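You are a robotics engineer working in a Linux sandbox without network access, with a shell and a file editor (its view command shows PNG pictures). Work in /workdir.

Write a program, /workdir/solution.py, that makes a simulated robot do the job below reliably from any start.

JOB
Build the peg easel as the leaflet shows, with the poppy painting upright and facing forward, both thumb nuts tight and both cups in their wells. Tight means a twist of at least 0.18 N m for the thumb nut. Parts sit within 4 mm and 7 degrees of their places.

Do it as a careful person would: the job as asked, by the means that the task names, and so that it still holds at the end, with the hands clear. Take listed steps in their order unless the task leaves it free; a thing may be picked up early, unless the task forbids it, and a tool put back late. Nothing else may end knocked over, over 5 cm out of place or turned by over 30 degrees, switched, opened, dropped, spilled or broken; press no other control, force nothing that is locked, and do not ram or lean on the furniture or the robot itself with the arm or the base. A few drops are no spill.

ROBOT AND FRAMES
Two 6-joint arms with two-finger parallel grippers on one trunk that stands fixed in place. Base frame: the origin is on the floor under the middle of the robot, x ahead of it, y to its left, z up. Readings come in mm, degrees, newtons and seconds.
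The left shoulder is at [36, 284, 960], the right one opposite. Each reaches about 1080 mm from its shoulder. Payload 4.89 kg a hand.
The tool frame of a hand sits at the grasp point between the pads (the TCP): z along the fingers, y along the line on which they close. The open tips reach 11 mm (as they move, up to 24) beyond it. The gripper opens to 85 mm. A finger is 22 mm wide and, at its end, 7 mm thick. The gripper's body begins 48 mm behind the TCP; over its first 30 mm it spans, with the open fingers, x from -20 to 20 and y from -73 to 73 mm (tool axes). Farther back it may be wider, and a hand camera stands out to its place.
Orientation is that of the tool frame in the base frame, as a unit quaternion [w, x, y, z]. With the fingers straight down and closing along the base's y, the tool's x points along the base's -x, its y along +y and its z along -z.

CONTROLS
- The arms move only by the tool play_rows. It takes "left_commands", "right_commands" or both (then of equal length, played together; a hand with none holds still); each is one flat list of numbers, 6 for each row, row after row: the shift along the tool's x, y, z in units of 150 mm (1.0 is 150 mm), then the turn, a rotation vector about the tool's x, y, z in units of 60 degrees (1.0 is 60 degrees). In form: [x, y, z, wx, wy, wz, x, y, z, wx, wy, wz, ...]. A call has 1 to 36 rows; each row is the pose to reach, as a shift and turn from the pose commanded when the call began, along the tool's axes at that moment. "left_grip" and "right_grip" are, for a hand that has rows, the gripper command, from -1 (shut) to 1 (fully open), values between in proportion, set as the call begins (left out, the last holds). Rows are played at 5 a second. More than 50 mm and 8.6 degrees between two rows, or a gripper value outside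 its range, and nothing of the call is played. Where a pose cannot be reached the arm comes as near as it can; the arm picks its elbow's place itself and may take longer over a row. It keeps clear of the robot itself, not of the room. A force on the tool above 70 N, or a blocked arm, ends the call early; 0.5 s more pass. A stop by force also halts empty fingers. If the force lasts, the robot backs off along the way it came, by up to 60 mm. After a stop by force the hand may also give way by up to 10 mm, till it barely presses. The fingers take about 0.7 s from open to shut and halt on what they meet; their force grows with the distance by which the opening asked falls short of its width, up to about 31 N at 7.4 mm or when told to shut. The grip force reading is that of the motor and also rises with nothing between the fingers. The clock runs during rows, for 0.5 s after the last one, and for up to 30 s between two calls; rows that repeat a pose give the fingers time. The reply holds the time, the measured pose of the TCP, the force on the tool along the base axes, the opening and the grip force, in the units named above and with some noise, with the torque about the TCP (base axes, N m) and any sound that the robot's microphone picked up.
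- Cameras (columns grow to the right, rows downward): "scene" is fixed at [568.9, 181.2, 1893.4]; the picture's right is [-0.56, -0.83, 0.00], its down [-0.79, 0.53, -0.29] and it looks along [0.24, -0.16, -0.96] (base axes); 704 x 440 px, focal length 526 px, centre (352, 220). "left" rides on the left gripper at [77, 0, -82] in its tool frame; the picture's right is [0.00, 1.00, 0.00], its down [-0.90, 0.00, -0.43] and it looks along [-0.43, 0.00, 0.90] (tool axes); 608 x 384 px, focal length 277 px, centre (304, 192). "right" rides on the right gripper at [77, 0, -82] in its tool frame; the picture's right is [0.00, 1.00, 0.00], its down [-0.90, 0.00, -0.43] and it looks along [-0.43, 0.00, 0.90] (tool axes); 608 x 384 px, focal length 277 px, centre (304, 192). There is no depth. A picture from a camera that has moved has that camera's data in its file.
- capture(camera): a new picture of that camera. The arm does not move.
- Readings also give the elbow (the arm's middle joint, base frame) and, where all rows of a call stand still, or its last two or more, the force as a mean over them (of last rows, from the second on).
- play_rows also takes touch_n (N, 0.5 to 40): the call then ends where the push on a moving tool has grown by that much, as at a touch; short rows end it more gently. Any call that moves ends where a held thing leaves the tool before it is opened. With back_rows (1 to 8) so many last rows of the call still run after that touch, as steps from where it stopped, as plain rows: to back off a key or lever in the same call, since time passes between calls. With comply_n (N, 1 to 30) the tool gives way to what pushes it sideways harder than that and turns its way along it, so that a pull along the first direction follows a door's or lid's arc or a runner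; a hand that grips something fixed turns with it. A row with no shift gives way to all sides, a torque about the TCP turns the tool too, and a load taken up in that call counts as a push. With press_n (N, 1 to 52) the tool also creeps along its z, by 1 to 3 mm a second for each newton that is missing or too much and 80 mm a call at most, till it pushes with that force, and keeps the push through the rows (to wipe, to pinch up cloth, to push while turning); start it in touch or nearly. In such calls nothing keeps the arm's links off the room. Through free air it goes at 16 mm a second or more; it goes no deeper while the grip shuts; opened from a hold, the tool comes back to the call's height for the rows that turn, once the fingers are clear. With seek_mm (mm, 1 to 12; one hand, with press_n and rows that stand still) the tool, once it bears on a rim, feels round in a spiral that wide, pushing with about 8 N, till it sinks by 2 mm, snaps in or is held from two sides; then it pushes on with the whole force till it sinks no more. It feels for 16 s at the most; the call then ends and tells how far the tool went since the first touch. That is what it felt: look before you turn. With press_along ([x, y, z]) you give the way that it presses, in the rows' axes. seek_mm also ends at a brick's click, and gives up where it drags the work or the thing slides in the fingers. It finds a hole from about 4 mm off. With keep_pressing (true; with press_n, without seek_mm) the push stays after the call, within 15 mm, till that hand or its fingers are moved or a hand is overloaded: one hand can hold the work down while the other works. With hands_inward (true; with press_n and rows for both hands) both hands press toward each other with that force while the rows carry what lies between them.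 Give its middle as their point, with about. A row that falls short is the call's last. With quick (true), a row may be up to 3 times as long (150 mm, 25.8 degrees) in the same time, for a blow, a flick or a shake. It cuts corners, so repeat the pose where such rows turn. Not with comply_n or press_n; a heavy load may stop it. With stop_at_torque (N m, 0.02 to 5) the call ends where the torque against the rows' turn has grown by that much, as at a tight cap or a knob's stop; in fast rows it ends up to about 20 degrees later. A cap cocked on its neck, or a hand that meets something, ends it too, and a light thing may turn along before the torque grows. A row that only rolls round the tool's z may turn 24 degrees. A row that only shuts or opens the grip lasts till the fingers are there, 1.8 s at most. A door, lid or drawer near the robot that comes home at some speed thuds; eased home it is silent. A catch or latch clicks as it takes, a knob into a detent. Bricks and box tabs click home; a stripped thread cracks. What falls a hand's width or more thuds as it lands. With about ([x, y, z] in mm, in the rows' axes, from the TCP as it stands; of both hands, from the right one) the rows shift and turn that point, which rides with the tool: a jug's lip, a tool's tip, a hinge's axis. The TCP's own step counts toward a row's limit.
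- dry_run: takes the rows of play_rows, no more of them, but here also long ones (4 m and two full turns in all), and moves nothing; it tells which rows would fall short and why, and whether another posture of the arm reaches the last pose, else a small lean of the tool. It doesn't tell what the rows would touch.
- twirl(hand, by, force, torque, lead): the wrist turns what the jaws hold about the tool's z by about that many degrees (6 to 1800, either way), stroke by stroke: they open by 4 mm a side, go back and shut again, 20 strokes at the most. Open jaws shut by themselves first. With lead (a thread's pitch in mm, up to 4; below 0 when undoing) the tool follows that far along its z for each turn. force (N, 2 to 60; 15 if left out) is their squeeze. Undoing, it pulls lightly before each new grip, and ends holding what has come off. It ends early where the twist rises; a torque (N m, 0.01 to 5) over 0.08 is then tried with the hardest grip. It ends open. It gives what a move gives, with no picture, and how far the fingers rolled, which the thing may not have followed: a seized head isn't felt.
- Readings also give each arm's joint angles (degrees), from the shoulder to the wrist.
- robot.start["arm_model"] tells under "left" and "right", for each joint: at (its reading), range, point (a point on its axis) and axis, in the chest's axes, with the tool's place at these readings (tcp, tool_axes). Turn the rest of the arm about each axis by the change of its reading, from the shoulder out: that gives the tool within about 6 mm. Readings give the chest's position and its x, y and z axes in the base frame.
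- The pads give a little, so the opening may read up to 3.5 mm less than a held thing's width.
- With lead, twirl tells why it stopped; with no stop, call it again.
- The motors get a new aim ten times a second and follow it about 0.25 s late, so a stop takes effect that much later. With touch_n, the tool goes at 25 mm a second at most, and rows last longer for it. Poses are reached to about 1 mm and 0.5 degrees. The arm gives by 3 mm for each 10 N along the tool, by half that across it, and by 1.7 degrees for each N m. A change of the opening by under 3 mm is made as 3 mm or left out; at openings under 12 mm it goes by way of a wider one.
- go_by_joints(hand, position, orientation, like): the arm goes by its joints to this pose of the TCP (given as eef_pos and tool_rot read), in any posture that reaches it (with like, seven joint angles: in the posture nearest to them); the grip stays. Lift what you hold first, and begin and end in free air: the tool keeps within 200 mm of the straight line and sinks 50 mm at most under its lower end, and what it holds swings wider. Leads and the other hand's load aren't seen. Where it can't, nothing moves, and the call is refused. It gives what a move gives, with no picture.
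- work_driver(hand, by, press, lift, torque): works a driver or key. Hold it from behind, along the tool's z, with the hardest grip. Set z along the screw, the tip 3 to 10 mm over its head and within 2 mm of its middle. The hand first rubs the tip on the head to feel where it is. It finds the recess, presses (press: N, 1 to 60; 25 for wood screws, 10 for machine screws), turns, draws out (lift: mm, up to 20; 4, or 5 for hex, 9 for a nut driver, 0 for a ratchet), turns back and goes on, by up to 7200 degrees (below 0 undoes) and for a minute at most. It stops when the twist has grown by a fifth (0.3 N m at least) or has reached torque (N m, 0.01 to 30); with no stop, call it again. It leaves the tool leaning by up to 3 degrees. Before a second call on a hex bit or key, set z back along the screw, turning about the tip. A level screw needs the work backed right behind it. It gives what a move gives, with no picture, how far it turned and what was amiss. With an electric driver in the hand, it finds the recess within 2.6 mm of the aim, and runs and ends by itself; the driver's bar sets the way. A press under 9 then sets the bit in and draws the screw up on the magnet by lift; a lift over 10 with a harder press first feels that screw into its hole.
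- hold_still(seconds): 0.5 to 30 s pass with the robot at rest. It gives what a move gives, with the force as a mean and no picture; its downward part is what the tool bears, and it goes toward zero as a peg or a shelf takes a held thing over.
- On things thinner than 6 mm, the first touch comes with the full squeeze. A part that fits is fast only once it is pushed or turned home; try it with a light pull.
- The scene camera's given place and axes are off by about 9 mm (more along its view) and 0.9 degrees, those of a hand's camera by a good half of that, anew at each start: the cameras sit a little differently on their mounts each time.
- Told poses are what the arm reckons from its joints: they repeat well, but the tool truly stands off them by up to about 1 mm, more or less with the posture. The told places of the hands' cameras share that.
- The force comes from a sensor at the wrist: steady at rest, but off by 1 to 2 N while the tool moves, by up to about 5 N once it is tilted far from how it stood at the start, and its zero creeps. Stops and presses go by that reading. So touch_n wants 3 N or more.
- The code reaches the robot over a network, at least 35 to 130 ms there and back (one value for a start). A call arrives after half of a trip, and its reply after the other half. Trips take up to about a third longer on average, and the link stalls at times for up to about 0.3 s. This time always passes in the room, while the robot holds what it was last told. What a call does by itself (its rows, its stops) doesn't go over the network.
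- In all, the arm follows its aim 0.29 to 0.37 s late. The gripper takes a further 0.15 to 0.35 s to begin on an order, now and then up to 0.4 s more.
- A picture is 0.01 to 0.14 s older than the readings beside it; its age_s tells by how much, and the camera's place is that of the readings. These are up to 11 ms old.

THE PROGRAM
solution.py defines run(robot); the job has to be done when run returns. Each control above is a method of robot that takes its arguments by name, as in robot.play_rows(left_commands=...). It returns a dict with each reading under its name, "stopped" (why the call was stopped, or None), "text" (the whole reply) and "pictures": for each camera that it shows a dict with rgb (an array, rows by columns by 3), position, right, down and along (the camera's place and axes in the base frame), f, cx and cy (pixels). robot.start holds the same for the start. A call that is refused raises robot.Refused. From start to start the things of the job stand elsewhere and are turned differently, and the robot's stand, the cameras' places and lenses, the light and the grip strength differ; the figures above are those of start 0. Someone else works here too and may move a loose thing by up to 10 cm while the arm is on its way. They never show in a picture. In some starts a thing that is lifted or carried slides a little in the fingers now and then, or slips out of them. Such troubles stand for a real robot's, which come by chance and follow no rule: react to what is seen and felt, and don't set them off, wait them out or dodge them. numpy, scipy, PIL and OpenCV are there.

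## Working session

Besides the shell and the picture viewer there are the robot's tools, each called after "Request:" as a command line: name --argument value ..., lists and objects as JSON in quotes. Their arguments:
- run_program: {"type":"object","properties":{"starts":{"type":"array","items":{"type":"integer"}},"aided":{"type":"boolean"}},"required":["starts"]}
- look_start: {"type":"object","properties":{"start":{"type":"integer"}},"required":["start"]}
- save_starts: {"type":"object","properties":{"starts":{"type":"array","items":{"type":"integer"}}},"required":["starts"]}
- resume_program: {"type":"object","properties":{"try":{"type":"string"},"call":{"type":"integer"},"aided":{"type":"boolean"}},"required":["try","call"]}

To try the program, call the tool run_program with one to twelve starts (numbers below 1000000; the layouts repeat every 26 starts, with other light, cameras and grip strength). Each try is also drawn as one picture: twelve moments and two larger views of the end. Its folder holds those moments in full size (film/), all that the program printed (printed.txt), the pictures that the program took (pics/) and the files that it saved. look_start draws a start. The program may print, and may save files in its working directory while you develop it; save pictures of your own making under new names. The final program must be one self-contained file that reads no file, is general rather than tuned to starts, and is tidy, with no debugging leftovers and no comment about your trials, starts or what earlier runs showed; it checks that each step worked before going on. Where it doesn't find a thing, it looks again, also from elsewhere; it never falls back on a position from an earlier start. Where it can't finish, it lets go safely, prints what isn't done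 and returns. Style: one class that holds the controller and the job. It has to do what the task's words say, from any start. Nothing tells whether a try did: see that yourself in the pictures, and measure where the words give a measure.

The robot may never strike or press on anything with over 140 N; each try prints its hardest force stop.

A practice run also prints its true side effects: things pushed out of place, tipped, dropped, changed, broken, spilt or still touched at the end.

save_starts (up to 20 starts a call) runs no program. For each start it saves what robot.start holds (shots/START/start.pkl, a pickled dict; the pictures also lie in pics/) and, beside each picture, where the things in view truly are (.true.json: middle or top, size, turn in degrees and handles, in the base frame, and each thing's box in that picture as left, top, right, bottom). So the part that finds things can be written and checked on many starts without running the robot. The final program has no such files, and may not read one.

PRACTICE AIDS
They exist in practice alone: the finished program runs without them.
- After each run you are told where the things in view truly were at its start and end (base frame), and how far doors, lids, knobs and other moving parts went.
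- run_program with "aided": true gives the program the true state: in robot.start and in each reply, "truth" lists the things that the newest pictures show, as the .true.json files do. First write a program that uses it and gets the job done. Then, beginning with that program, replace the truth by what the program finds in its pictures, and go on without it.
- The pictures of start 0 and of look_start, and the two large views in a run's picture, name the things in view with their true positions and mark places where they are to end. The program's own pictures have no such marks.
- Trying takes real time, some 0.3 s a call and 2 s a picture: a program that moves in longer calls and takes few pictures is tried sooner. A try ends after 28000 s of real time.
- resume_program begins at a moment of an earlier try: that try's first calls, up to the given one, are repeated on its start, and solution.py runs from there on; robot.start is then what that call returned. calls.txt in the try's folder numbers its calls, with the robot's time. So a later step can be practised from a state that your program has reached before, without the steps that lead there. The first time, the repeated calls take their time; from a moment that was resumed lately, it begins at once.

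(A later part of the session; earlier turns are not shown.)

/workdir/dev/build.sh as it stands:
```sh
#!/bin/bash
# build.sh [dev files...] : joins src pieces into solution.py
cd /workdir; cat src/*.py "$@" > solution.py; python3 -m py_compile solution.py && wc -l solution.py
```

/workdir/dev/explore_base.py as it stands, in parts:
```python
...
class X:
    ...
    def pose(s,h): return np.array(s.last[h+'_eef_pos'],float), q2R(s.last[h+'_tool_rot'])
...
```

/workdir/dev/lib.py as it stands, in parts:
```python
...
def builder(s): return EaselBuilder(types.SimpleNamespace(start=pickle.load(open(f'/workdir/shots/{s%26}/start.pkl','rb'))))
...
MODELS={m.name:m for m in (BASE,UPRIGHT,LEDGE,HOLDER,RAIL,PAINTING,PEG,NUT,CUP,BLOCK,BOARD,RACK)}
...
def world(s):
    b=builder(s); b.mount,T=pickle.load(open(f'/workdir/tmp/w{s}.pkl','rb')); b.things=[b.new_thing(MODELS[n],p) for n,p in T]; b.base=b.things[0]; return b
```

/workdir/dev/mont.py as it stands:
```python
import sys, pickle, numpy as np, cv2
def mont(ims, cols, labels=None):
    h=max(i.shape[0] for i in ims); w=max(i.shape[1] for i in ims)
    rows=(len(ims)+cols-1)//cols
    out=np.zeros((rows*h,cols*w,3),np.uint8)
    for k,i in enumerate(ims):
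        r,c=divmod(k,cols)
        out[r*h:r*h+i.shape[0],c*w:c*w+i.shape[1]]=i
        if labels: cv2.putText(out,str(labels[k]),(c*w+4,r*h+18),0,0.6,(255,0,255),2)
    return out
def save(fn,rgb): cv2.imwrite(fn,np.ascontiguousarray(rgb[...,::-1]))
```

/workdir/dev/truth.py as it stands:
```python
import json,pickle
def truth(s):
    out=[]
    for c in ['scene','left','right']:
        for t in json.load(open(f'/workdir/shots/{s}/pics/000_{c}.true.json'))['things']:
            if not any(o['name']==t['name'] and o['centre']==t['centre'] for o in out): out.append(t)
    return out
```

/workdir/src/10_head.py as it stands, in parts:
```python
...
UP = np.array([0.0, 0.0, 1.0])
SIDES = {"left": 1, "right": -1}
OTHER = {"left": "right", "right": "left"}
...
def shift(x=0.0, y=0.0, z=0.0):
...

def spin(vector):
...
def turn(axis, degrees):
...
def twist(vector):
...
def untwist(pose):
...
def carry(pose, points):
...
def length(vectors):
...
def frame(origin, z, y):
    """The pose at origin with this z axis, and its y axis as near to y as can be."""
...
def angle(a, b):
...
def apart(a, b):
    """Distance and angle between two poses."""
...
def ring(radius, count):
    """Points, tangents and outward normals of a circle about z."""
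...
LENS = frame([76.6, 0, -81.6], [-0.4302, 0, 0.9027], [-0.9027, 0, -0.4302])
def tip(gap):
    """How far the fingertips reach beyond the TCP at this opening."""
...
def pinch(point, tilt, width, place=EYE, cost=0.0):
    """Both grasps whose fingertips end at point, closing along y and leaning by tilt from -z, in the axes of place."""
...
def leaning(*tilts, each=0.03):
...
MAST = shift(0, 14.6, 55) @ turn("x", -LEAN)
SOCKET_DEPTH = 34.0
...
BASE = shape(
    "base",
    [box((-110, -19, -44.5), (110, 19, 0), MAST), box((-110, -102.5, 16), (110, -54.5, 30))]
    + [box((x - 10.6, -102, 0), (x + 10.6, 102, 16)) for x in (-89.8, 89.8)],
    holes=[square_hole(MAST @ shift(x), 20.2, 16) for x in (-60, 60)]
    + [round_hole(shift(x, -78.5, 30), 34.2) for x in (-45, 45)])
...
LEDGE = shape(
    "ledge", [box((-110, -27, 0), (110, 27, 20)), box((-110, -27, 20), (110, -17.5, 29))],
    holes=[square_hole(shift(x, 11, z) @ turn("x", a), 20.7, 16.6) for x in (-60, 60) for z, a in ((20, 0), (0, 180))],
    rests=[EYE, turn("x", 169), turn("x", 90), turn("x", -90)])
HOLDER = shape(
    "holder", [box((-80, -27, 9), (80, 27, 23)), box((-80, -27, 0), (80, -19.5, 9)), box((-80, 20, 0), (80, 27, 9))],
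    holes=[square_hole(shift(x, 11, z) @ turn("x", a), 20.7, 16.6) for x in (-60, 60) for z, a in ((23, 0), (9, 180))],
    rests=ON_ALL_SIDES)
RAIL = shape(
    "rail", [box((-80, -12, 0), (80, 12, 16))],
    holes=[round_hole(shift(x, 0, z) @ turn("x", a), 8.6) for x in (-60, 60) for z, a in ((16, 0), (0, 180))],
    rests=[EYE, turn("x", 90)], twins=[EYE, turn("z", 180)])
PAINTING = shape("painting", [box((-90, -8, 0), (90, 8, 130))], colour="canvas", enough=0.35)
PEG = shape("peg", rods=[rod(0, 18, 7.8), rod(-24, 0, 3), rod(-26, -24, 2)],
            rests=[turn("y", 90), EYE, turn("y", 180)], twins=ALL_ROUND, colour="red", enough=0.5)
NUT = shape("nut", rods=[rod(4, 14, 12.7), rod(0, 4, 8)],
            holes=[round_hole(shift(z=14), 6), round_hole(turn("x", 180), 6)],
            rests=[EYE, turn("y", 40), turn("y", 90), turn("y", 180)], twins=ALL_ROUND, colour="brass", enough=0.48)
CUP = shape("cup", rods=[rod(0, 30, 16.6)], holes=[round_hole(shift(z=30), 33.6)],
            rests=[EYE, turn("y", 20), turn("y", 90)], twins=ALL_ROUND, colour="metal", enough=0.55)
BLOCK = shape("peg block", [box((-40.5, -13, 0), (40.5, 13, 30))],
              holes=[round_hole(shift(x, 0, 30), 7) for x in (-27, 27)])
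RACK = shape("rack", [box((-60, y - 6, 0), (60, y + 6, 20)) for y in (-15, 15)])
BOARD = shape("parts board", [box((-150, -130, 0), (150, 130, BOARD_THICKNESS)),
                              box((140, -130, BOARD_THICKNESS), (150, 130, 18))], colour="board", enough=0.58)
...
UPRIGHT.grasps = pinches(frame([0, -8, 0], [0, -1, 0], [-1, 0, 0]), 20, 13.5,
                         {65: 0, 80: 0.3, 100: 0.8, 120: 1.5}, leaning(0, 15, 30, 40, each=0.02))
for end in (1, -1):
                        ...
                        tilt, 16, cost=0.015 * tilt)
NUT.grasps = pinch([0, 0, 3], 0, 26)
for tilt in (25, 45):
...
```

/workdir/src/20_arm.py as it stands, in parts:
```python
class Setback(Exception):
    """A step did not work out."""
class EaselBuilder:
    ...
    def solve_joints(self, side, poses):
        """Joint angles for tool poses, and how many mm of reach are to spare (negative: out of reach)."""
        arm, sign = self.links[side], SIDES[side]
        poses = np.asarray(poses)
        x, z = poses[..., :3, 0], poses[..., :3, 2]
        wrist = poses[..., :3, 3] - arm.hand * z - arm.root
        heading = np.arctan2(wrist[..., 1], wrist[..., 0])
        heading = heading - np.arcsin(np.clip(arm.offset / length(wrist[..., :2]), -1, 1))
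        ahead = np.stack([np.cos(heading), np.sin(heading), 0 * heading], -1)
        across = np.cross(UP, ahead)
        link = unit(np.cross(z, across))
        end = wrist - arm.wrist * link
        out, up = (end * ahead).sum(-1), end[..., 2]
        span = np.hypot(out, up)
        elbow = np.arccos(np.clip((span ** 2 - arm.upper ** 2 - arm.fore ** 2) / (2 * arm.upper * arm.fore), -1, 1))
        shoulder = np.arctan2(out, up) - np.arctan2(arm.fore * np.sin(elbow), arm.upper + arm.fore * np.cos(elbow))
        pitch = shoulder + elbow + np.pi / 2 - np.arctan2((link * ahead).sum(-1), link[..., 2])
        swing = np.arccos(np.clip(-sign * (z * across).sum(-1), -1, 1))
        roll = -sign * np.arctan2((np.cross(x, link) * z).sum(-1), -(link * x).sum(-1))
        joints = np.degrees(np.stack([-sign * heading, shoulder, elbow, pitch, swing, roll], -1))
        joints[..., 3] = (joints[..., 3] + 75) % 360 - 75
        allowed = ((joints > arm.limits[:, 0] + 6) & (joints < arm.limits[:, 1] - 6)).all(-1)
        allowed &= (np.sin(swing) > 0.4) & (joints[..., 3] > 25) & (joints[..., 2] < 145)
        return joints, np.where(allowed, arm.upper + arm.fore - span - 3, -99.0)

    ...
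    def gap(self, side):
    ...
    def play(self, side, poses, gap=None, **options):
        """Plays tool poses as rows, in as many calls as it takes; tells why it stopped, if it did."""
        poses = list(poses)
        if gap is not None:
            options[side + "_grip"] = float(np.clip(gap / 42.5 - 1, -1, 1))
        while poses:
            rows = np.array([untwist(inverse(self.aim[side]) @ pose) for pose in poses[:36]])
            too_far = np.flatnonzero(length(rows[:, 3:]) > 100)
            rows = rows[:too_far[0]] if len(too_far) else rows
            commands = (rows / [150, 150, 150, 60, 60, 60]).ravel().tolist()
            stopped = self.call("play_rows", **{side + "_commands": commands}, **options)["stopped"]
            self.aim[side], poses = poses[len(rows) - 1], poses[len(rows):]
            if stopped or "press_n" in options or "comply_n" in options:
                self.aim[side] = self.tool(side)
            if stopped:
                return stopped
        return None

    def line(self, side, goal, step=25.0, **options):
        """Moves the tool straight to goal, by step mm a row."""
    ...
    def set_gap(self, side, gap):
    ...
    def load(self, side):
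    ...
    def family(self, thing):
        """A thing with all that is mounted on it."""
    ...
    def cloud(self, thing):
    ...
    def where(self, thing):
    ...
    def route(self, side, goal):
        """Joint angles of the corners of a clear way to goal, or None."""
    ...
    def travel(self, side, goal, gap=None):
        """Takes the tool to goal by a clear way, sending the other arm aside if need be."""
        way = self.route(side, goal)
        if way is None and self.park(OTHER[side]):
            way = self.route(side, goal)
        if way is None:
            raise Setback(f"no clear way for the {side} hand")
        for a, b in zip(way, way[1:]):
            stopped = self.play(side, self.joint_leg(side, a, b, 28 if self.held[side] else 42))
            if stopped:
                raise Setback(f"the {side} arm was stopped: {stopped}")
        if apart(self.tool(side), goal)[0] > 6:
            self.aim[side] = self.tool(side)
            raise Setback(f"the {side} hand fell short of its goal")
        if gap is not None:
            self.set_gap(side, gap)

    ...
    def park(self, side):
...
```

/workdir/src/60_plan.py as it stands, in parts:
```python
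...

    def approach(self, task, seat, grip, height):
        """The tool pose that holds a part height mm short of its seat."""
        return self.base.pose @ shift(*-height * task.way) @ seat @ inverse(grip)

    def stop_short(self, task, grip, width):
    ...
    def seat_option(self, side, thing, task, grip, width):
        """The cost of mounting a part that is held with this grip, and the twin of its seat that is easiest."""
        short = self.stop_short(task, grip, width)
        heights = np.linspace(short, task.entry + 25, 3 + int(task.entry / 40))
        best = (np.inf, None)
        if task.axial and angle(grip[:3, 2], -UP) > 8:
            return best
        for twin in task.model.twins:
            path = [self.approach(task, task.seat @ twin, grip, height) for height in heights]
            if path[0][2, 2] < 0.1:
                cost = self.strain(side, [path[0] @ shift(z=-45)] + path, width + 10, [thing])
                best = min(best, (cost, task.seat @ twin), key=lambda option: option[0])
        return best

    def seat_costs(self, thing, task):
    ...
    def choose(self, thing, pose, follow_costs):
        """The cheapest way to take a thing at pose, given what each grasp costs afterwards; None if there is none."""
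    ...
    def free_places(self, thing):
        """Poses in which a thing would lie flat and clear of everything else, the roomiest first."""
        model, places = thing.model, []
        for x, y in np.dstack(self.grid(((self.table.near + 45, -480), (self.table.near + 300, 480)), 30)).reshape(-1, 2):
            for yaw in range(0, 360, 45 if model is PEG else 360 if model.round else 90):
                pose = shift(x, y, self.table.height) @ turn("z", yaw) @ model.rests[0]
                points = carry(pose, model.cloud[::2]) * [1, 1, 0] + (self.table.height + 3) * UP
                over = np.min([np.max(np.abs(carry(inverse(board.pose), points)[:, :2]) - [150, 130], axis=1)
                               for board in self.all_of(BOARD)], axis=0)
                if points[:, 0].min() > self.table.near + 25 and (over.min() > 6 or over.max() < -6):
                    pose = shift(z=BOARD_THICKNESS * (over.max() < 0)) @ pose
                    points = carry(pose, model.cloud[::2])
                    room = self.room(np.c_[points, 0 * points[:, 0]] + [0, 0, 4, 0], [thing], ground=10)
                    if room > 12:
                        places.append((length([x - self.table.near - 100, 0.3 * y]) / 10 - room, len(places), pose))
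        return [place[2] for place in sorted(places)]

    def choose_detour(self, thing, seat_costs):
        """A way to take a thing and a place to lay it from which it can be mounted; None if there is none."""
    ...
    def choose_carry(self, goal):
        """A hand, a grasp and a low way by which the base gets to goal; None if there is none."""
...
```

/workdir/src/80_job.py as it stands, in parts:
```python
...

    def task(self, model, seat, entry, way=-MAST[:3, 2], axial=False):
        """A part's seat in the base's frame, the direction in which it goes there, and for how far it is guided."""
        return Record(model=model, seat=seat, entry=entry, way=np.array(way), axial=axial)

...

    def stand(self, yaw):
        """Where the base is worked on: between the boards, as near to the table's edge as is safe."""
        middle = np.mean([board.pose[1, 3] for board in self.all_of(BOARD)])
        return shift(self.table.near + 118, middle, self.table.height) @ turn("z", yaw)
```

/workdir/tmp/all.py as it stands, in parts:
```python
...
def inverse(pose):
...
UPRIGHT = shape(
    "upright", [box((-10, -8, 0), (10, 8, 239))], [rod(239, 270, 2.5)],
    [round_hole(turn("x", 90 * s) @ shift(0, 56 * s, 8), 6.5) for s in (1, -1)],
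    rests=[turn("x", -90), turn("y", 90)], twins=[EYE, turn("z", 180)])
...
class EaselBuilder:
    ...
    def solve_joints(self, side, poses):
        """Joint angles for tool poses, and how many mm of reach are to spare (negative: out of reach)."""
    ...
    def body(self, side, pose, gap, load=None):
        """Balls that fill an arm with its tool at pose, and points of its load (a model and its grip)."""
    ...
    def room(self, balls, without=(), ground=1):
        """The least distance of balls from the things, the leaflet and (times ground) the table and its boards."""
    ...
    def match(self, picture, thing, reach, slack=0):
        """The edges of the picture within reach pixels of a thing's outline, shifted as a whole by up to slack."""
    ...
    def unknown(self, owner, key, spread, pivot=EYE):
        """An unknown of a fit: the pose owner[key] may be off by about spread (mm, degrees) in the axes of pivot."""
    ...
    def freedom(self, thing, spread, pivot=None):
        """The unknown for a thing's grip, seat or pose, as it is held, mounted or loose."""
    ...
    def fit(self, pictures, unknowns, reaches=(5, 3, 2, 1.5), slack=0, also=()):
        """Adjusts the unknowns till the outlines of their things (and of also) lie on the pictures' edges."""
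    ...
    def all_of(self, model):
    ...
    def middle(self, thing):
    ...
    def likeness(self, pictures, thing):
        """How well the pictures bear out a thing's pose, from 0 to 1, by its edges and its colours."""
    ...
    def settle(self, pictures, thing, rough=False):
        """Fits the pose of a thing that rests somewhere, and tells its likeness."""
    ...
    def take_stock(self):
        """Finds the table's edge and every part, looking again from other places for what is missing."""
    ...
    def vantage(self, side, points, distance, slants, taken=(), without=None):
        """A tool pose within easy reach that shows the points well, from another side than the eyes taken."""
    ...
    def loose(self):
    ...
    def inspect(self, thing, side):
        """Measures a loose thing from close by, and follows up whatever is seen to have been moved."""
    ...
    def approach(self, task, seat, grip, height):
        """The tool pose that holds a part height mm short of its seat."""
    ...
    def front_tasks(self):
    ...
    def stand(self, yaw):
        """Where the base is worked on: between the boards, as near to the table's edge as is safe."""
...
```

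```bash
cd /workdir && cat > tmp/d.py <<'E'
exec(open('/workdir/dev/lib.py').read())
s=12;b=world(s); b.table.near=710; b.table.far=1091; b.base.pose=b.stand(-90); print(b.base.pose[:3,3])
task=b.front_tasks()[0]
t=b.all_of(UPRIGHT)[0]
for k in (0,1,14,15,2,3):
    g=UPRIGHT.grasps[k]
    T=b.approach(task,task.seat,inverse(g.pose),0); B=b.body('left',T,30); r=[b.room(B[i:i+1],[t]) for i in range(len(B))]; i=np.argmin(r)
    print(k,T[:3,3],T[:3,2],b.solve_joints('left',T), r[i],i,len(B),B[i])
E
python3 tmp/d.py | sed 's/np.float64//g'
```

```text
[ 828.   -129.84  740.  ]
0 [ 831.09 -189.84  829.14] [ 0.98  0.   -0.21] (array([ 39.25,  89.65,  27.65, 191.95, 128.24,   9.64]), array(20.63)) -11.263576551250015 34 95 [ 717.76 -182.84  767.35   19.  ]
1 [ 831.09 -189.84  829.14] [ 0.98  0.   -0.21] (array([  39.25,   89.65,   27.65,  191.95,  128.24, -170.36]), array(-99.)) 1.618447970199135 88 95 [675.54 -48.51 782.98  50.  ]
14 [ 834.21 -189.84  843.81] [ 0.98  0.   -0.21] (array([ 39.11,  88.29,  28.26, 191.24, 128.1 ,   9.59]), array(21.68)) -6.1207435443020906 34 95 [ 720.88 -182.84  782.02   19.  ]
15 [ 834.21 -189.84  843.81] [ 0.98  0.   -0.21] (array([  39.11,   88.29,   28.26,  191.24,  128.1 , -170.41]), array(-99.)) 4.655097251358491 88 95 [678.35 -48.34 797.64  50.  ]
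2 [ 830.02 -189.84  833.89] [ 0.89  0.   -0.45] (array([ 38.36,  77.91,  40.98, 175.87, 123.57,  19.76]), array(48.59)) 18.77607930947932 17 95 [ 845.77 -174.84  813.52    0.  ]
3 [ 830.02 -189.84  833.89] [ 0.89  0.   -0.45] (array([  38.36,   77.91,   40.98,  175.87,  123.57, -160.24]), array(48.59)) 18.77607930947932 15 95 [ 845.77 -204.84  813.52    0.  ]
```

```bash
cd /workdir && python3 - <<'E'
a=open('src/20_arm.py').read()
a=a.replace("arm.limits[:, 0] + 6) & (joints < arm.limits[:, 1] - 6)","arm.limits[:, 0] + 2.5) & (joints < arm.limits[:, 1] - 2.5)")
a=a.replace('''        way = self.route(side, goal)
        if way is None and self.park''','''        if gap is not None and gap < self.gap(side):
            self.set_gap(side, gap)
        way = self.route(side, goal)
        if way is None and self.park''')
a=a.replace('''            if stopped or "press_n" in options or "comply_n" in options:''','''            if stopped or "press_n" in options or "comply_n" in options:''')
open('src/20_arm.py','w').write(a)
h=open('src/10_head.py').read()
h=h.replace("{65: 0, 80: 0.3, 100: 0.8, 120: 1.5}, leaning(0, 15, 30, 40, each=0.02))","{65: 0, 80: 0.3, 100: 0.8, 120: 1.5}, leaning(0, 8, 18, 30, each=0.02))")
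h=h.replace('''NUT.grasps = pinch''','''for off, tilt in product((0, -5, 5), (0, 20, -20)):
    PEG.grasps += pinch([off, -4, -6 + 11 * abs(np.sin(np.radians(tilt)))], tilt, 44, turn("x", 90), cost=2)
NUT.grasps = pinch''')
open('src/10_head.py','w').write(h)
p=open('src/60_plan.py').read()
p=p.replace('''        if task.axial and angle(grip[:3, 2], -UP) > 8:
            return best''','''        if short > 13 or task.model is NUT and angle(grip[:3, 2], -UP) > 8:
            return best''')
p=p.replace('''            path = [self.approach(task, task.seat @ twin, grip, height) for height in heights]''','''            path = [self.approach(task, twin, grip, height) for height in heights]''')
p=p.replace("best = min(best, (cost, task.seat @ twin), key","best = min(best, (cost, twin), key")
p=p.replace('''    def approach(self, task, seat, grip, height):
        """The tool pose that holds a part height mm short of its seat."""
        return self.base.pose @ shift(*-height * task.way) @ seat @ inverse(grip)
''','''    def seat_of(self, task, twin, height=0.0):
        """A part's pose on the base, height mm short of its seat, as the uprights that take it really stand."""
        pose = shift(*-height * task.way) @ task.seat @ twin
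        hosts = [t for t in self.all_of(UPRIGHT) if t.seat is not None and np.sign(t.seat[0, 3]) in task.hosts]
        if not hosts:
            return pose
        top = UPRIGHT.cloud[UPRIGHT.cloud[:, 2] > 170]
        meant, real = (np.vstack([carry(getattr(t, key), top) for t in hosts]) for key in ("meant", "seat"))
        rotation = Rotation.align_vectors(real - real.mean(0), meant - meant.mean(0))[0]
        return shift(*real.mean(0)) @ spin(rotation.as_rotvec(degrees=True)) @ shift(*-meant.mean(0)) @ pose

    def approach(self, task, twin, grip, height):
        """The tool pose that holds a part height mm short of its seat."""
        return self.base.pose @ self.seat_of(task, twin, height) @ inverse(grip)
''')
p=p.replace("45 if model is PEG else 360 if model.round else 90","360 if model is NUT or model is CUP else 45")
open('src/60_plan.py','w').write(p)
E
cat > src/70_hand.py <<'E'

    # ------------------------------------------------------------ taking and setting down

    def still_holds(self, side):
        return bool(self.held[side]) and -6 < self.gap(side) - self.held[side].width < 4

    def measure_grip(self, side):
        """Fits how a thing sits in the fingers to a picture of the hand's own camera."""
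        thing = self.held[side]
        if not self.still_holds(side):
            raise Setback(f"the {thing.model.name} has left the fingers")
        pictures, start, tries = [self.capture(side)], thing.grip, []
        for attempt in range(12):
            slide = twist(self.random.normal(size=6) * [3, 0, 3, 0, 6, 0] * (attempt > 0))
            thing.grip = shift(z=12) @ slide @ shift(z=-12) @ start
            self.fit(pictures, [self.freedom(thing, [3, 0.4, 3, 0.7, 5, 0.7])], (6, 4, 3, 2, 1.5), slack=8)
            tries.append((self.likeness(pictures, thing), attempt, thing.grip))
            if tries[-1][0] > thing.model.enough:
                break
        likeness, _, thing.grip = max(tries)
        thing.pose = self.aim[side] @ thing.grip
        return likeness

    def grasp(self, thing, plan, pictures):
        """Closes the fingers on a loose thing, after a last look that it is still there."""
        side, grasp = plan.side, plan.grasp
        thing.pose = plan.pose
        self.travel(side, thing.pose @ grasp.pose @ shift(z=-60), gap=plan.opening)
        picture = self.capture(side)
        self.settle(pictures + [picture], thing)
        if self.likeness([picture], thing) < 0.6 * thing.model.enough:
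            raise Setback(f"the {thing.model.name} is no longer where it was")
        tool = thing.pose @ grasp.pose
        self.line(side, tool @ shift(z=-26))
        if self.line(side, tool, step=5, touch_n=6) and apart(self.tool(side), tool)[0] > 2.5:
            self.line(side, tool @ shift(z=-60))
            raise Setback(f"the fingers met something on their way to the {thing.model.name}")
        self.set_gap(side, 0)
        thing.grip, thing.width, self.held[side] = inverse(grasp.pose), grasp.width, thing
        if not self.still_holds(side):
            self.let_go(side, plan.opening)
            raise Setback(f"the fingers missed the {thing.model.name}")

    def take(self, thing, plan, pictures):
        self.grasp(thing, plan, pictures)
        self.line(plan.side, shift(z=40) @ self.aim[plan.side], step=12)
        self.measure_grip(plan.side)

    def let_go(self, side, opening=None):
        """Opens the fingers and draws them back."""
        thing, self.held[side] = self.held[side], None
        self.play(side, [self.aim[side]] * 5, min(opening or thing.width + 12, 85))
        for back in (50, 30):
            if self.solve_joints(side, self.aim[side] @ shift(z=-back))[1] > 0:
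                self.line(side, self.aim[side] @ shift(z=-back), step=12)
                break

    def set_down(self, side, place):
        """Lowers what a hand holds onto place till it touches, and lets go."""
        thing = self.held[side]
        self.line(side, shift(z=6) @ place @ inverse(thing.grip), step=12)
        self.line(side, shift(z=-3) @ place @ inverse(thing.grip), step=2, touch_n=4)
        self.let_go(side)
        thing.pose = place

    def move_base(self, goal):
        """Lifts the base a little and carries it to goal."""
        base = self.base
        for _ in range(5):
            side = max(SIDES, key=lambda s: SIDES[s] * (self.middle(base)[1] - 1))
            pictures = self.inspect(base, side)
            distance, turned = apart(base.pose, goal)
            if distance < 10 and turned < 4:
                return
            plan = self.choose_carry(goal)
            if plan is None:
                raise Setback("the base cannot be carried to its place")
            self.park(OTHER[plan.side])
            self.grasp(base, plan, pictures)
            for pose in plan.way[:1]:
                self.line(plan.side, pose @ plan.grasp.pose, step=8)
            if self.play(plan.side, [pose @ plan.grasp.pose for pose in plan.way[1:-1]]):
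                raise Setback("the base was stopped on its way")
            self.set_down(plan.side, goal)
        raise Setback("the base does not stay at its place")

    def fetch(self, task):
        """Takes a part for task in a grasp that can mount it, laying it down anew first if need be; gives the hand."""
        for _ in range(4):
            things = [t for t in self.loose() if t.model is task.model]
            costs = self.seat_costs(things[0], task)
            plans = [self.choose(t, t.pose, costs) for t in things]
            thing, plan = min(zip(things, plans), key=lambda pair: pair[1].cost if pair[1] else np.inf)
            pictures = self.inspect(thing, plan.side if plan else "left" if self.middle(thing)[1] > 0 else "right")
            costs = self.seat_costs(thing, task)
            plan = self.choose(thing, thing.pose, costs)
            if plan:
                self.take(thing, plan, pictures)
                return plan.side
            plan = self.choose_detour(thing, costs)
            if plan is None:
                raise Setback(f"no grasp can take the {thing.model.name}")
            self.take(thing, plan, pictures)
            self.travel(plan.side, shift(z=40) @ plan.place @ inverse(thing.grip))
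            self.measure_grip(plan.side)
            self.set_down(plan.side, plan.place)
        raise Setback(f"the {task.model.name} cannot be brought into a fit grasp")

    # ------------------------------------------------------------ mounting

    def fit_easel(self, pictures, side=None):
        """Fits the base, its uprights and the part in the hand of side to pictures; the first picture sets the frame."""
        unknowns = [self.freedom(self.base, [3, 3, 0.7, 0.2, 0.2, 1.5])]
        unknowns += [self.unknown(vars(p), "error", [1.2, 1.2, 1.2, 0.15, 0.15, 0.15]) for p in pictures[1:]]
        unknowns += [self.freedom(t, [0.1, 0.1, 0.7, 0.4, 0.4, 0.3], t.seat @ shift(z=SOCKET_DEPTH / 2))
                     for t in self.all_of(UPRIGHT) if t.seat is not None]
        if side:
            unknowns.append(self.freedom(self.held[side], [2, 0.4, 2, 0.7, 3, 0.7]))
        self.fit(pictures, unknowns, (5, 3, 2, 1.5, 1.2))

    def watch(self, side, task, twin):
        """Brings the free hand's camera to where it sees a held part meet its place."""
        thing, other = self.held[side], OTHER[side]
        aim, self.aim[side] = self.aim[side], self.approach(task, twin, thing.grip, task.entry + 4)
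        thing.pose = self.aim[side] @ thing.grip
        place = self.base.pose @ self.seat_of(task, twin, task.entry + 2)
        points = np.vstack([carry(place, ring(15, 8)[0] + mouth) for mouth in task.mouths])
        pose = self.vantage(other, points, 190 + 30 * len(task.mouths), (45, 60, 72), [carry(self.aim[side], LENS[:3, 3])])
        self.aim[side], thing.pose = aim, aim @ thing.grip
        if pose is not None:
            self.travel(other, pose, gap=85)
        return pose is not None

    def align(self, side, task, twin, height, watched):
        """Brings a held part height mm short of its seat, by what the cameras show of both."""
        thing = self.held[side]
        for _ in range(4):
            self.line(side, self.approach(task, twin, thing.grip, height), step=10)
            if not self.still_holds(side):
                raise Setback(f"the {thing.model.name} has left the fingers")
            pictures = [self.capture(s) for s in (side, OTHER[side])[:1 + watched]]
            self.fit_easel(pictures, side)
            goal = self.base.pose @ self.seat_of(task, twin, height)
            misses = carry(goal, task.mouths) - carry(thing.pose, task.mouths)
            if length(misses).max() < 0.6 and apart(goal, thing.pose)[1] < 0.5:
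                break
        self.line(side, self.approach(task, twin, thing.grip, height), step=10)

    def bring(self, task):
        """Fetches a part and lines it up just short of its place; gives the hand and the twin of the seat."""
        side = self.fetch(task)
        thing = self.held[side]
        cost, twin = self.seat_option(side, thing, task, thing.grip, thing.width)
        if cost == np.inf:
            raise Setback(f"the {thing.model.name} sits badly in the fingers")
        watched = self.watch(side, task, twin)
        self.travel(side, self.approach(task, twin, thing.grip, task.entry + 25))
        self.measure_grip(side)
        self.align(side, task, twin, task.entry + 5, watched)
        return side, twin
E
python3 - <<'E'
j=open('/workdir/src/80_job.py').read()
i=j.index("    def task("); k=j.index("    def stand")
j=j[:i]+'''    def task(self, model, seat, entry, mouths=((0, 0, 0),), hosts=(), way=-MAST[:3, 2]):
        """A part's seat on the base, how far before it the part's mouths are first guided, by which uprights and which way."""
        return Record(model=model, seat=seat, entry=entry, mouths=np.array(mouths, float), hosts=hosts, way=way)

    def front_tasks(self):
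        feet = {sign: MAST @ shift(60 * sign, 0, -SOCKET_DEPTH) for sign in (1, -1)}
        return ([self.task(UPRIGHT, foot, SOCKET_DEPTH) for foot in feet.values()]
                + [self.task(PEG, foot @ shift(0, -8, 56) @ turn("x", 90), 26, [(0, 0, -26)], [sign], MAST[:3, 1])
                   for sign, foot in feet.items()])

    def top_tasks(self):
        feet, both = MAST @ shift(z=-SOCKET_DEPTH), (-1, 1)
        holes, ends = [(-60, 11, 0), (60, 11, 0)], [(-60, 0, 0), (60, 0, 0)]
        return ([self.task(LEDGE, feet @ shift(0, -11, 64), 206, holes, both),
                 self.task(PAINTING, feet @ shift(0, -17, 84), 15, ends, both),
                 self.task(HOLDER, feet @ shift(0, -11, 205), 65, holes, both),
                 self.task(RAIL, feet @ shift(z=239), 31, ends, both)]
                + [self.task(NUT, feet @ shift(60 * sign, 0, 255), 15, hosts=[sign]) for sign in both]
                + [self.task(CUP, shift(45 * sign, -78.5, 20), 10, way=-UP) for sign in both])

'''+j[k:]
open('/workdir/src/80_job.py','w').write(j)
E
cat > dev/trace.py <<'E'


# ======== development tracer
import pickle, time, os, traceback
np.set_printoptions(precision=2, suppress=True, linewidth=200)
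COUNT = [0, 0]
KEEP = []
def log(*a): print(f"[{COUNT[0]}]", *a, flush=True)
_call = EaselBuilder.call
def call(self, control, **k):
    COUNT[0] += 1
    r = _call(self, control, **k)
    if control == 'capture': COUNT[1] += 1
    extra = {a: (np.round(v, 2).tolist() if not isinstance(v, (str, bool)) else v) for a, v in k.items() if 'commands' not in a and a != 'camera'}
    side = 'left' if 'left_commands' in k or k.get('hand') == 'left' else 'right'
    sound = [l for l in r['text'].split('\n') if 'sound' in l.lower() or 'heard' in l.lower()]
    if control != 'capture' and (r.get('stopped') or sound or any('grip' not in a for a in extra) or extra.get(side + '_grip') == -1):
        log('   ', side[0], control if control != 'play_rows' else '', extra, 'pos', np.array(self.reading[side + '_eef_pos']), 'F', np.array(self.reading[side + '_force']), 'T', np.array(self.reading[side + '_torque']),
            'gap', self.reading[side + '_finger_gap'], (r.get('stopped') or '')[:200], *sound, *([r['text'].split('\n')[0][:400]] if 'seek_mm' in k or control == 'twirl' else []))
    return r
EaselBuilder.call = call
def wrap(name, before=None, after=None):
    f = getattr(EaselBuilder, name)
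    def g(self, *a, **k):
        if before: before(self, *a, **k)
        try: r = f(self, *a, **k)
        except Setback as e:
            if not getattr(e, 'told', 0): e.told = 1; log('SETBACK in', name, ':', e)
            raise
        if after: after(self, r, *a, **k)
        return r
    setattr(EaselBuilder, name, g)
def overlay(b, p, things, scale=2):
    o = cv2.resize(p.rgb, None, fx=scale, fy=scale, interpolation=cv2.INTER_CUBIC)
    for t in things:
        m = b.match(p, t, 2.5)
        if m:
            for u, n, f, w in zip(m.pixels, m.normals, m.offsets, m.weights):
                cv2.circle(o, tuple(np.int32((u - n * f + .5) * scale)), 1, (0, 0, 255) if abs(f) < 1 and w > .3 else (255, 0, 255), -1)
    return o
def snap(b, pics, things, tag):
    if pics: cv2.imwrite(f'o{COUNT[0]:04d}_{tag}.jpg', np.hstack([overlay(b, p, things) for p in pics[:3]])[..., ::-1], [1, 85])
def slim(pics): return [Record(**{**vars(p), 'layers': {}}) for p in pics]
def state(b): return {k: v for k, v in vars(b).items() if k != 'robot'}
ALL_MODELS = [BASE, UPRIGHT, LEDGE, HOLDER, RAIL, PAINTING, PEG, NUT, CUP, BLOCK, BOARD, RACK]
class Pk(pickle.Pickler):
    def persistent_id(self, o): return next((m.name for m in ALL_MODELS if m is o), None)
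class Un(pickle.Unpickler):
    def persistent_load(self, n): return next(m for m in ALL_MODELS if m.name == n)
def checkpoint(b, tag, extra=None):
    with open(f'c{COUNT[0]:04d}_{tag}.pkl', 'wb') as f: Pk(f).dump((state(b), COUNT[0], extra))
def restore(b, path):
    st, COUNT[0], extra = Un(open(path, 'rb')).load(); vars(b).update(st); return extra
def yaw_of(T): return np.degrees(np.arctan2(T[1, 0], T[0, 0]))
def told(b, t): return f"{t.model.name} {b.middle(t)} yaw {yaw_of(b.where(t)):.1f} tilt {angle(b.where(t)[:3, 2], UP):.1f}"
wrap('take_stock', after=lambda b, r: (log('stock', b.table, [untwist(b.mount[s]) for s in SIDES]), checkpoint(b, 'stock')))
wrap('inspect', after=lambda b, r, t, s: (log('inspect', s, told(b, t), 'like', round(b.likeness(r, t), 2), len(r)), snap(b, r, [t], 'inspect_' + t.model.name)))
wrap('find_again', before=lambda b, t: log('FIND AGAIN', told(b, t)), after=lambda b, r, t: log('  found', told(b, t)))
wrap('grasp', before=lambda b, t, p, pics: log('grasp', p.side, t.model.name, 'cost', round(p.cost, 1), 'open', p.opening, 'tip', carry(p.grasp.pose, [0, 0, tip(p.grasp.width)]), 'z', p.grasp.pose[:3, 2], 'x', p.grasp.pose[:3, 0], 'DETOUR' * hasattr(p, 'place')))
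_cap = EaselBuilder.capture
def capture(self, side):
    p = _cap(self, side); KEEP.append(p); del KEEP[:-4]; return p
EaselBuilder.capture = capture
G0 = {}
wrap('measure_grip', before=lambda b, s: G0.update(g=b.held[s].grip), after=lambda b, r, s: (log('  grip', 'like', round(r, 2), 'change', untwist(shift(z=-12) @ b.held[s].grip @ inverse(G0['g']) @ shift(z=12))), snap(b, KEEP[-1:], [b.held[s]], 'grip')))
def fe0(b, pics, side=None):
    G0.update(g=b.held[side].grip if side else None, b=b.base.pose)
    if os.environ.get('X', KEEP_FITS): checkpoint(b, 'fit', (slim(pics), side))
def fe1(b, r, pics, side=None):
    ups = [t for t in b.all_of(UPRIGHT) if t.seat is not None]; h = [b.held[side]] if side else []
    log('  fit base', untwist(inverse(G0['b']) @ b.base.pose), 'grip', untwist(shift(z=-12) @ h[0].grip @ inverse(G0['g']) @ shift(z=12)) if side else '', 'like', [[round(b.likeness([p], t), 2) for p in pics] for t in [b.base] + h],
        'tops', [carry(inverse(t.meant) @ t.seat, [0, 0, 239]) - [0, 0, 239] for t in ups], 'err', [untwist(p.error)[:3] for p in pics[1:]])
    snap(b, pics, b.family(b.base) + h, 'fit')
KEEP_FITS = True
wrap('fit_easel', fe0, fe1)
for n in ('travel', 'fetch', 'bring', 'move_base', 'align'): wrap(n)
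E
cat > dev/t1.py <<'E'
def run(robot):
    b=EaselBuilder(robot); b.take_stock()
    b.move_base(b.stand(-90)); checkpoint(b,'base')
    task=b.front_tasks()[0]
    side,twin=b.bring(task); checkpoint(b,'brought',(side,twin))
    t=b.held[side]
    start=b.tool(side)
    b.line(side,b.approach(task,twin,t.grip,-8),step=4,touch_n=8)
    log('went',(b.tool(side)-start)[:3,3]@(b.base.pose[:3,:3]@task.way))
    b.capture(side); b.capture(OTHER[side])
E
dev/build.sh dev/trace.py dev/t1.py
```

```text
1564 solution.py
```

Request:
run_program --starts '[0]' --aided true

```text
start 0: the program ran to its end; ended at 151 s after 85 calls; force stops 0; side effects: ez upright0 is still touched; picture: runs/008_start0/film.png
truly, at the start (base frame, mm): easel base middle [813.0, -14.0, 770.0], turned 0.0 degrees; easel upright middle [863.0, 205.0, 754.0], turned -90.0 degrees; easel peg middle [776.0, 379.0, 762.0], turned 1.0 degrees; dipper cup middle [703.0, 284.0, 759.0], turned 102.0 degrees; easel upright middle [863.0, 149.0, 754.0], turned -90.0 degrees; easel peg middle [819.0, 416.0, 748.0], turned 96.0 degrees; dipper cup middle [699.0, -348.0, 759.0], turned 149.0 degrees; canvas ledge middle [861.0, -203.0, 760.0], turned -1.0 degrees; poppy field painting middle [857.0, -387.0, 811.0], turned 179.0 degrees; top canvas holder middle [904.0, -294.0, 757.0], turned -1.0 degrees; head rail middle [900.0, 265.0, 754.0], turned 0.0 degrees; thumb nut middle [947.0, 404.0, 747.0], turned 102.0 degrees; thumb nut middle [882.0, 384.0, 747.0], turned 45.0 degrees; upright parts board middle [860.0, 245.0, 758.0], turned -90.0 degrees; ledge parts board middle [859.0, -292.0, 753.0], turned -91.0 degrees
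truly, at the end (base frame, mm): easel base middle [780.0, -24.0, 770.0], turned -90.0 degrees; easel upright middle [814.0, -84.0, 892.0], turned -90.0 degrees; easel peg middle [776.0, 379.0, 762.0], turned 1.0 degrees; dipper cup middle [703.0, 284.0, 759.0], turned 102.0 degrees; easel upright middle [863.0, 149.0, 754.0], turned -90.0 degrees; easel peg middle [819.0, 416.0, 748.0], turned 96.0 degrees; dipper cup middle [699.0, -348.0, 759.0], turned 149.0 degrees; canvas ledge middle [861.0, -203.0, 760.0], turned -1.0 degrees; poppy field painting middle [857.0, -387.0, 811.0], turned 179.0 degrees; top canvas holder middle [904.0, -294.0, 757.0], turned -1.0 degrees; head rail middle [900.0, 265.0, 754.0], turned 0.0 degrees; thumb nut middle [947.0, 404.0, 747.0], turned 102.0 degrees; thumb nut middle [882.0, 384.0, 747.0], turned 45.0 degrees; ledge parts board middle [859.0, -292.0, 753.0], turned -91.0 degrees; upright parts board middle [860.0, 245.0, 758.0], turned -90.0 degrees
 0.56, -0.21,  0.24]), array([ 6.9 , -0.23, -2.87,  0.39, -0.05, -0.02])]
[32] inspect right base [813.37 -13.2  768.84] yaw 0.2 tilt 0.2 like 0.96 2
[32] grasp right base cost 2.8 open 62 tip [  0.  -78.5  10. ] z [ 0.  0. -1.] x [-1.  0. -0.] 
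[38]     r  {'touch_n': 6} pos [813.4 -92.2 770.1] F [-0.4 -0.3  0. ] T [ 0.02 -0.09  0.  ] gap 62.0 
[39]     r  {'right_grip': -1.0} pos [813.4 -92.3 770.2] F [-0.6 -0.7  0. ] T [ 0.46 -0.05  0.13] gap 47.9 
[43]     r  {'touch_n': 4} pos [701.3 -23.3 770.2] F [-0.4 -0.3 -1.8] T [ 0.06  0.22 -0.04] gap 47.9 stopped in row 5 (right hand): the force on the tool changed by as much as was asked; the commanded pose now lies on the row's line, as far along as the tool got
[50] inspect right base [779.74 -22.77 769.29] yaw -90.1 tilt 0.1 like 0.94 2
[55] inspect left upright [863.49 204.3  753.87] yaw -89.9 tilt 90.1 like 0.89 2
[55] grasp left upright cost 2.1 open 34 tip [ 0.    2.1  62.91] z [ 0.    0.95 -0.31] x [ 0.   -0.31 -0.95] 
[61]     l  {'touch_n': 6} pos [799.1 205.9 774.6] F [ 0.7 -0.4  0.6] T [0.07 0.08 0.  ] gap 34.3 
[62]     l  {'left_grip': -1.0} pos [799.2 205.9 774.6] F [ 0.4 -0.3  1.3] T [ 0.07  0.09 -0.02] gap 20.1 
[64]   grip like 0.71 change [ 0.29  0.2  -0.84 -0.02 -0.55  0.01]
[69]   grip like 0.74 change [ 1.13  0.33 -1.97  0.22 -3.2  -0.31]
[72]   fit base [ 1.1   0.05  0.6   0.19 -0.03 -0.15] grip [-1.   -0.21  1.41 -0.14  3.41  0.29] like [[np.float64(0.78), np.float64(0.9)], [np.float64(0.62), np.float64(0.8)]] tops [] err [array([-0.5 ,  0.09,  0.68])]
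[75]   fit base [ 0.27  0.48 -0.09  0.11  0.04 -0.02] grip [ 0.62  0.04  0.25 -0.1   0.02  0.04] like [[np.float64(0.85), np.float64(0.9)], [np.float64(0.48), np.float64(0.84)]] tops [] err [array([-0.22,  0.25,  0.37])]
[78]   fit base [-0.57 -0.41 -0.11  0.04 -0.05  0.05] grip [-0.63 -0.03 -0.23  0.03 -0.07 -0.04] like [[np.float64(0.87), np.float64(0.9)], [np.float64(0.63), np.float64(0.83)]] tops [] err [array([-0.96, -0.08,  0.87])]
[81]   fit base [ 0.22  0.43  0.07  0.01  0.02 -0.02] grip [ 0.57  0.    0.29  0.08 -0.08  0.04] like [[np.float64(0.88), np.float64(0.9)], [np.float64(0.58), np.float64(0.83)]] tops [] err [array([-0.52,  0.17,  0.67])]
[83]     l  {'touch_n': 8} pos [782.  -83.7 833.5] F [2.  0.2 0.4] T [ 0.06  0.1  -0.06] gap 20.1 stopped in row 12 (left hand): the force on the tool changed by as much as was asked; the commanded pose now lies on the row's line, as far along as the tool got
[83] went 41.306184048330586
```

```bash
cd /workdir && ls runs/008_start0/ | tr '\n' ' '; python3 -c "
import cv2,numpy as np
a=[cv2.imread('runs/008_start0/'+f) for f in ('o0072_fit.jpg','o0081_fit.jpg')]
cv2.imwrite('tmp/m.png',cv2.resize(np.vstack(a),None,fx=.75,fy=.75,interpolation=cv2.INTER_AREA))"
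```

```text
c0028_stock.pkl c0050_base.pkl c0072_fit.pkl c0075_fit.pkl c0078_fit.pkl c0081_fit.pkl c0082_brought.pkl calls.txt film film.png o0032_inspect_base.jpg o0050_inspect_base.jpg o0055_inspect_upright.jpg o0064_grip.jpg o0069_grip.jpg o0072_fit.jpg o0075_fit.jpg o0078_fit.jpg o0081_fit.jpg pics printed.txt solution.py 
```

View /workdir/tmp/m.png

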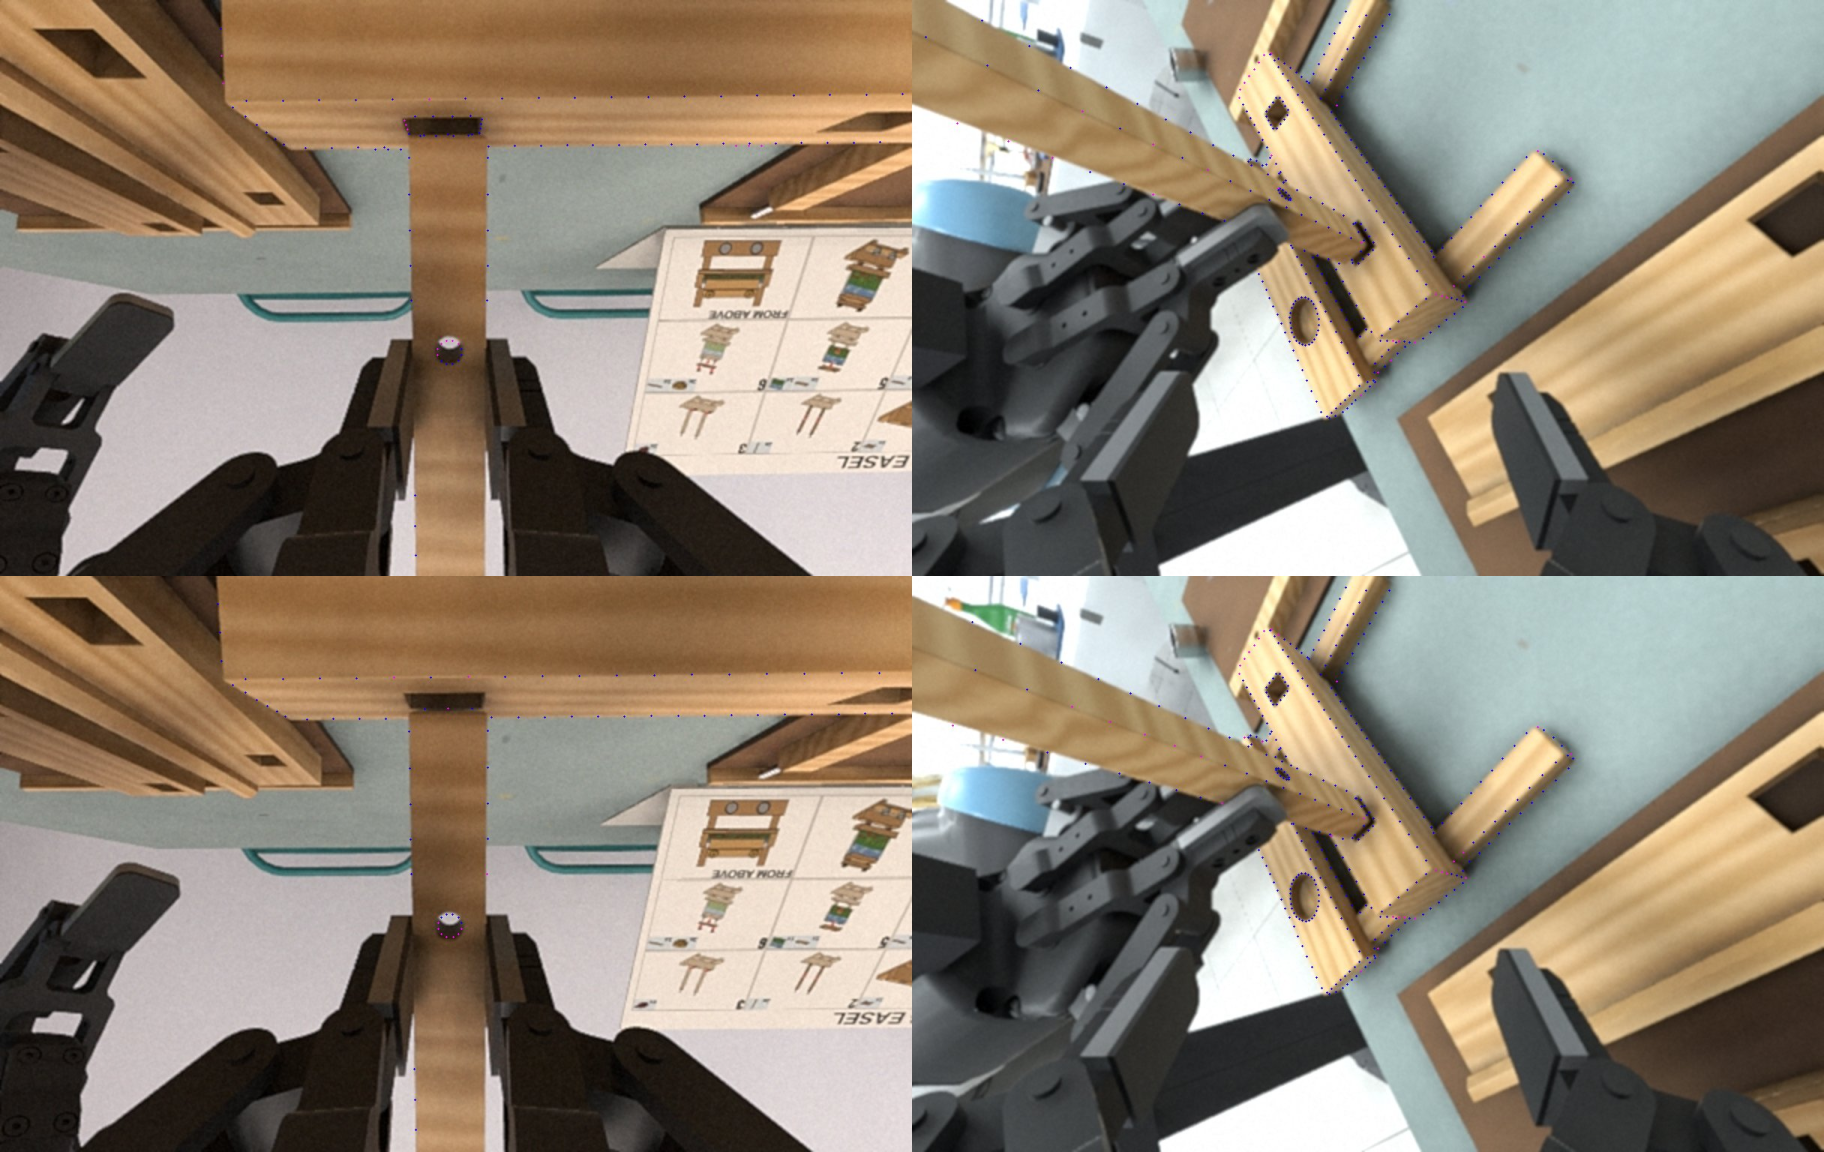

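```bash
cd /workdir && cat >> dev/lib.py <<'E'
class Un(pickle.Unpickler):
    def persistent_load(self, n): return MODELS[n]
def load(path):
    import solution
    st,n,extra=Un(open(path,'rb')).load(); b=builder(0); vars(b).update(st); return b,extra
E
cat > tmp/d.py <<'E'
exec(open('/workdir/dev/lib.py').read())
prev=None
for n in (72,75,78,81):
    b,(P,side)=load(f'runs/008_start0/c00{n}_fit.pkl')
    T=P[0].tools[side]
    print(n,'aim',T[:3,3],'read',b.tool(side)[:3,3], 'obs',P[1].told[:3,3], untwist(inverse(prev)@T) if prev is not None else '')
    prev=T
E
python3 tmp/d.py; grep -E "^(69|7[0-9]|8[0-3]) " runs/008_start0/calls.txt; for n in $(ls runs/008_start0/pics/*.json | grep -v true | tail -10); do echo $n $(python3 -c "import json;d=json.load(open('$n'));print(d['position'],d['along'],d['age_s'])"); done
```

```text
72 aim [793.31 -83.52 873.31] read [792.8 -83.  873.8] obs [ 897.  -201.9  953.6] 
75 aim [790.93 -84.15 872.39] read [790.4 -83.6 872.6] obs [ 896.9 -201.9  953.6] [ 2.09 -0.64 -1.47  0.27 -3.85 -0.52]
78 aim [791.15 -85.25 874.18] read [790.9 -85.  874.7] obs [ 897.  -201.9  953.6] [-1.66 -1.1  -0.7   0.44  0.06  0.27]
81 aim [790.75 -83.75 872.72] read [790.4 -83.3 873.2] obs [ 897.  -201.9  953.6] [ 1.47  1.5   0.37 -0.16  0.45  0.25]
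69 141.4 s capture
70 142.6 s play_rows
71 142.7 s capture
72 142.8 s capture
73 143.9 s play_rows
74 144.0 s capture
75 144.1 s capture
76 145.1 s play_rows
77 145.1 s capture
78 145.2 s capture
79 146.2 s play_rows
80 146.3 s capture
81 146.3 s capture
82 147.3 s play_rows
83 150.6 s play_rows
runs/008_start0/pics/089_left.json [682.9, -83.4, 855.0] [0.9895, 0.0016, -0.1442] 0.034
runs/008_start0/pics/090_right.json [897.0, -201.9, 953.6] [-0.54, 0.4461, -0.7137] 0.029
runs/008_start0/pics/092_left.json [682.0, -84.3, 846.7] [0.997, 0.0009, -0.0774] 0.035
runs/008_start0/pics/093_right.json [896.9, -201.9, 953.6] [-0.5401, 0.4461, -0.7137] 0.04
runs/008_start0/pics/095_left.json [682.2, -84.4, 848.6] [0.9968, -0.0081, -0.0784] 0.026
runs/008_start0/pics/096_right.json [897.0, -201.9, 953.6] [-0.5401, 0.4461, -0.7137] 0.021
runs/008_start0/pics/098_left.json [681.6, -82.8, 848.0] [0.9963, -0.0074, -0.0863] 0.026
runs/008_start0/pics/099_right.json [897.0, -201.9, 953.6] [-0.54, 0.4461, -0.7137] 0.031
runs/008_start0/pics/103_left.json [673.3, -84.5, 806.7] [0.9974, 0.0028, -0.0721] 0.021
runs/008_start0/pics/104_right.json [896.9, -201.9, 953.6] [-0.54, 0.4461, -0.7137] 0.026
```

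```bash
cd /workdir && cat > dev/t2.py <<'E'
def run(robot):
    b=EaselBuilder(robot); s='left'
    b.line(s,shift(z=15)@b.aim[s]); b.call('hold_still',seconds=1); T0=b.tool(s); b.aim[s]=T0; out=[]
    def show(tag): out.append(f"{tag}: {untwist(inverse(b.aim[s])@b.tool(s))}")
    for k in range(2): b.call('hold_still',seconds=.5); show('hold')
    for k in range(3): b.play(s,[b.aim[s]]); show('zero')
    for d in ([.4,0,0],[.8,0,0],[1.2,0,0],[.8,0,0],[.4,0,0],[0,0,0],[0,.5,0],[0,1,0],[0,.5,0],[0,0,0],[0,-1,1],[2,1,-1],[0,0,0]):
        b.play(s,[T0@shift(*d)]); show(f'{d}'); b.call('hold_still',seconds=1); show('        then')
    print('\n'.join(out))
E
dev/build.sh dev/trace.py dev/t2.py
```

```text
1563 solution.py
```

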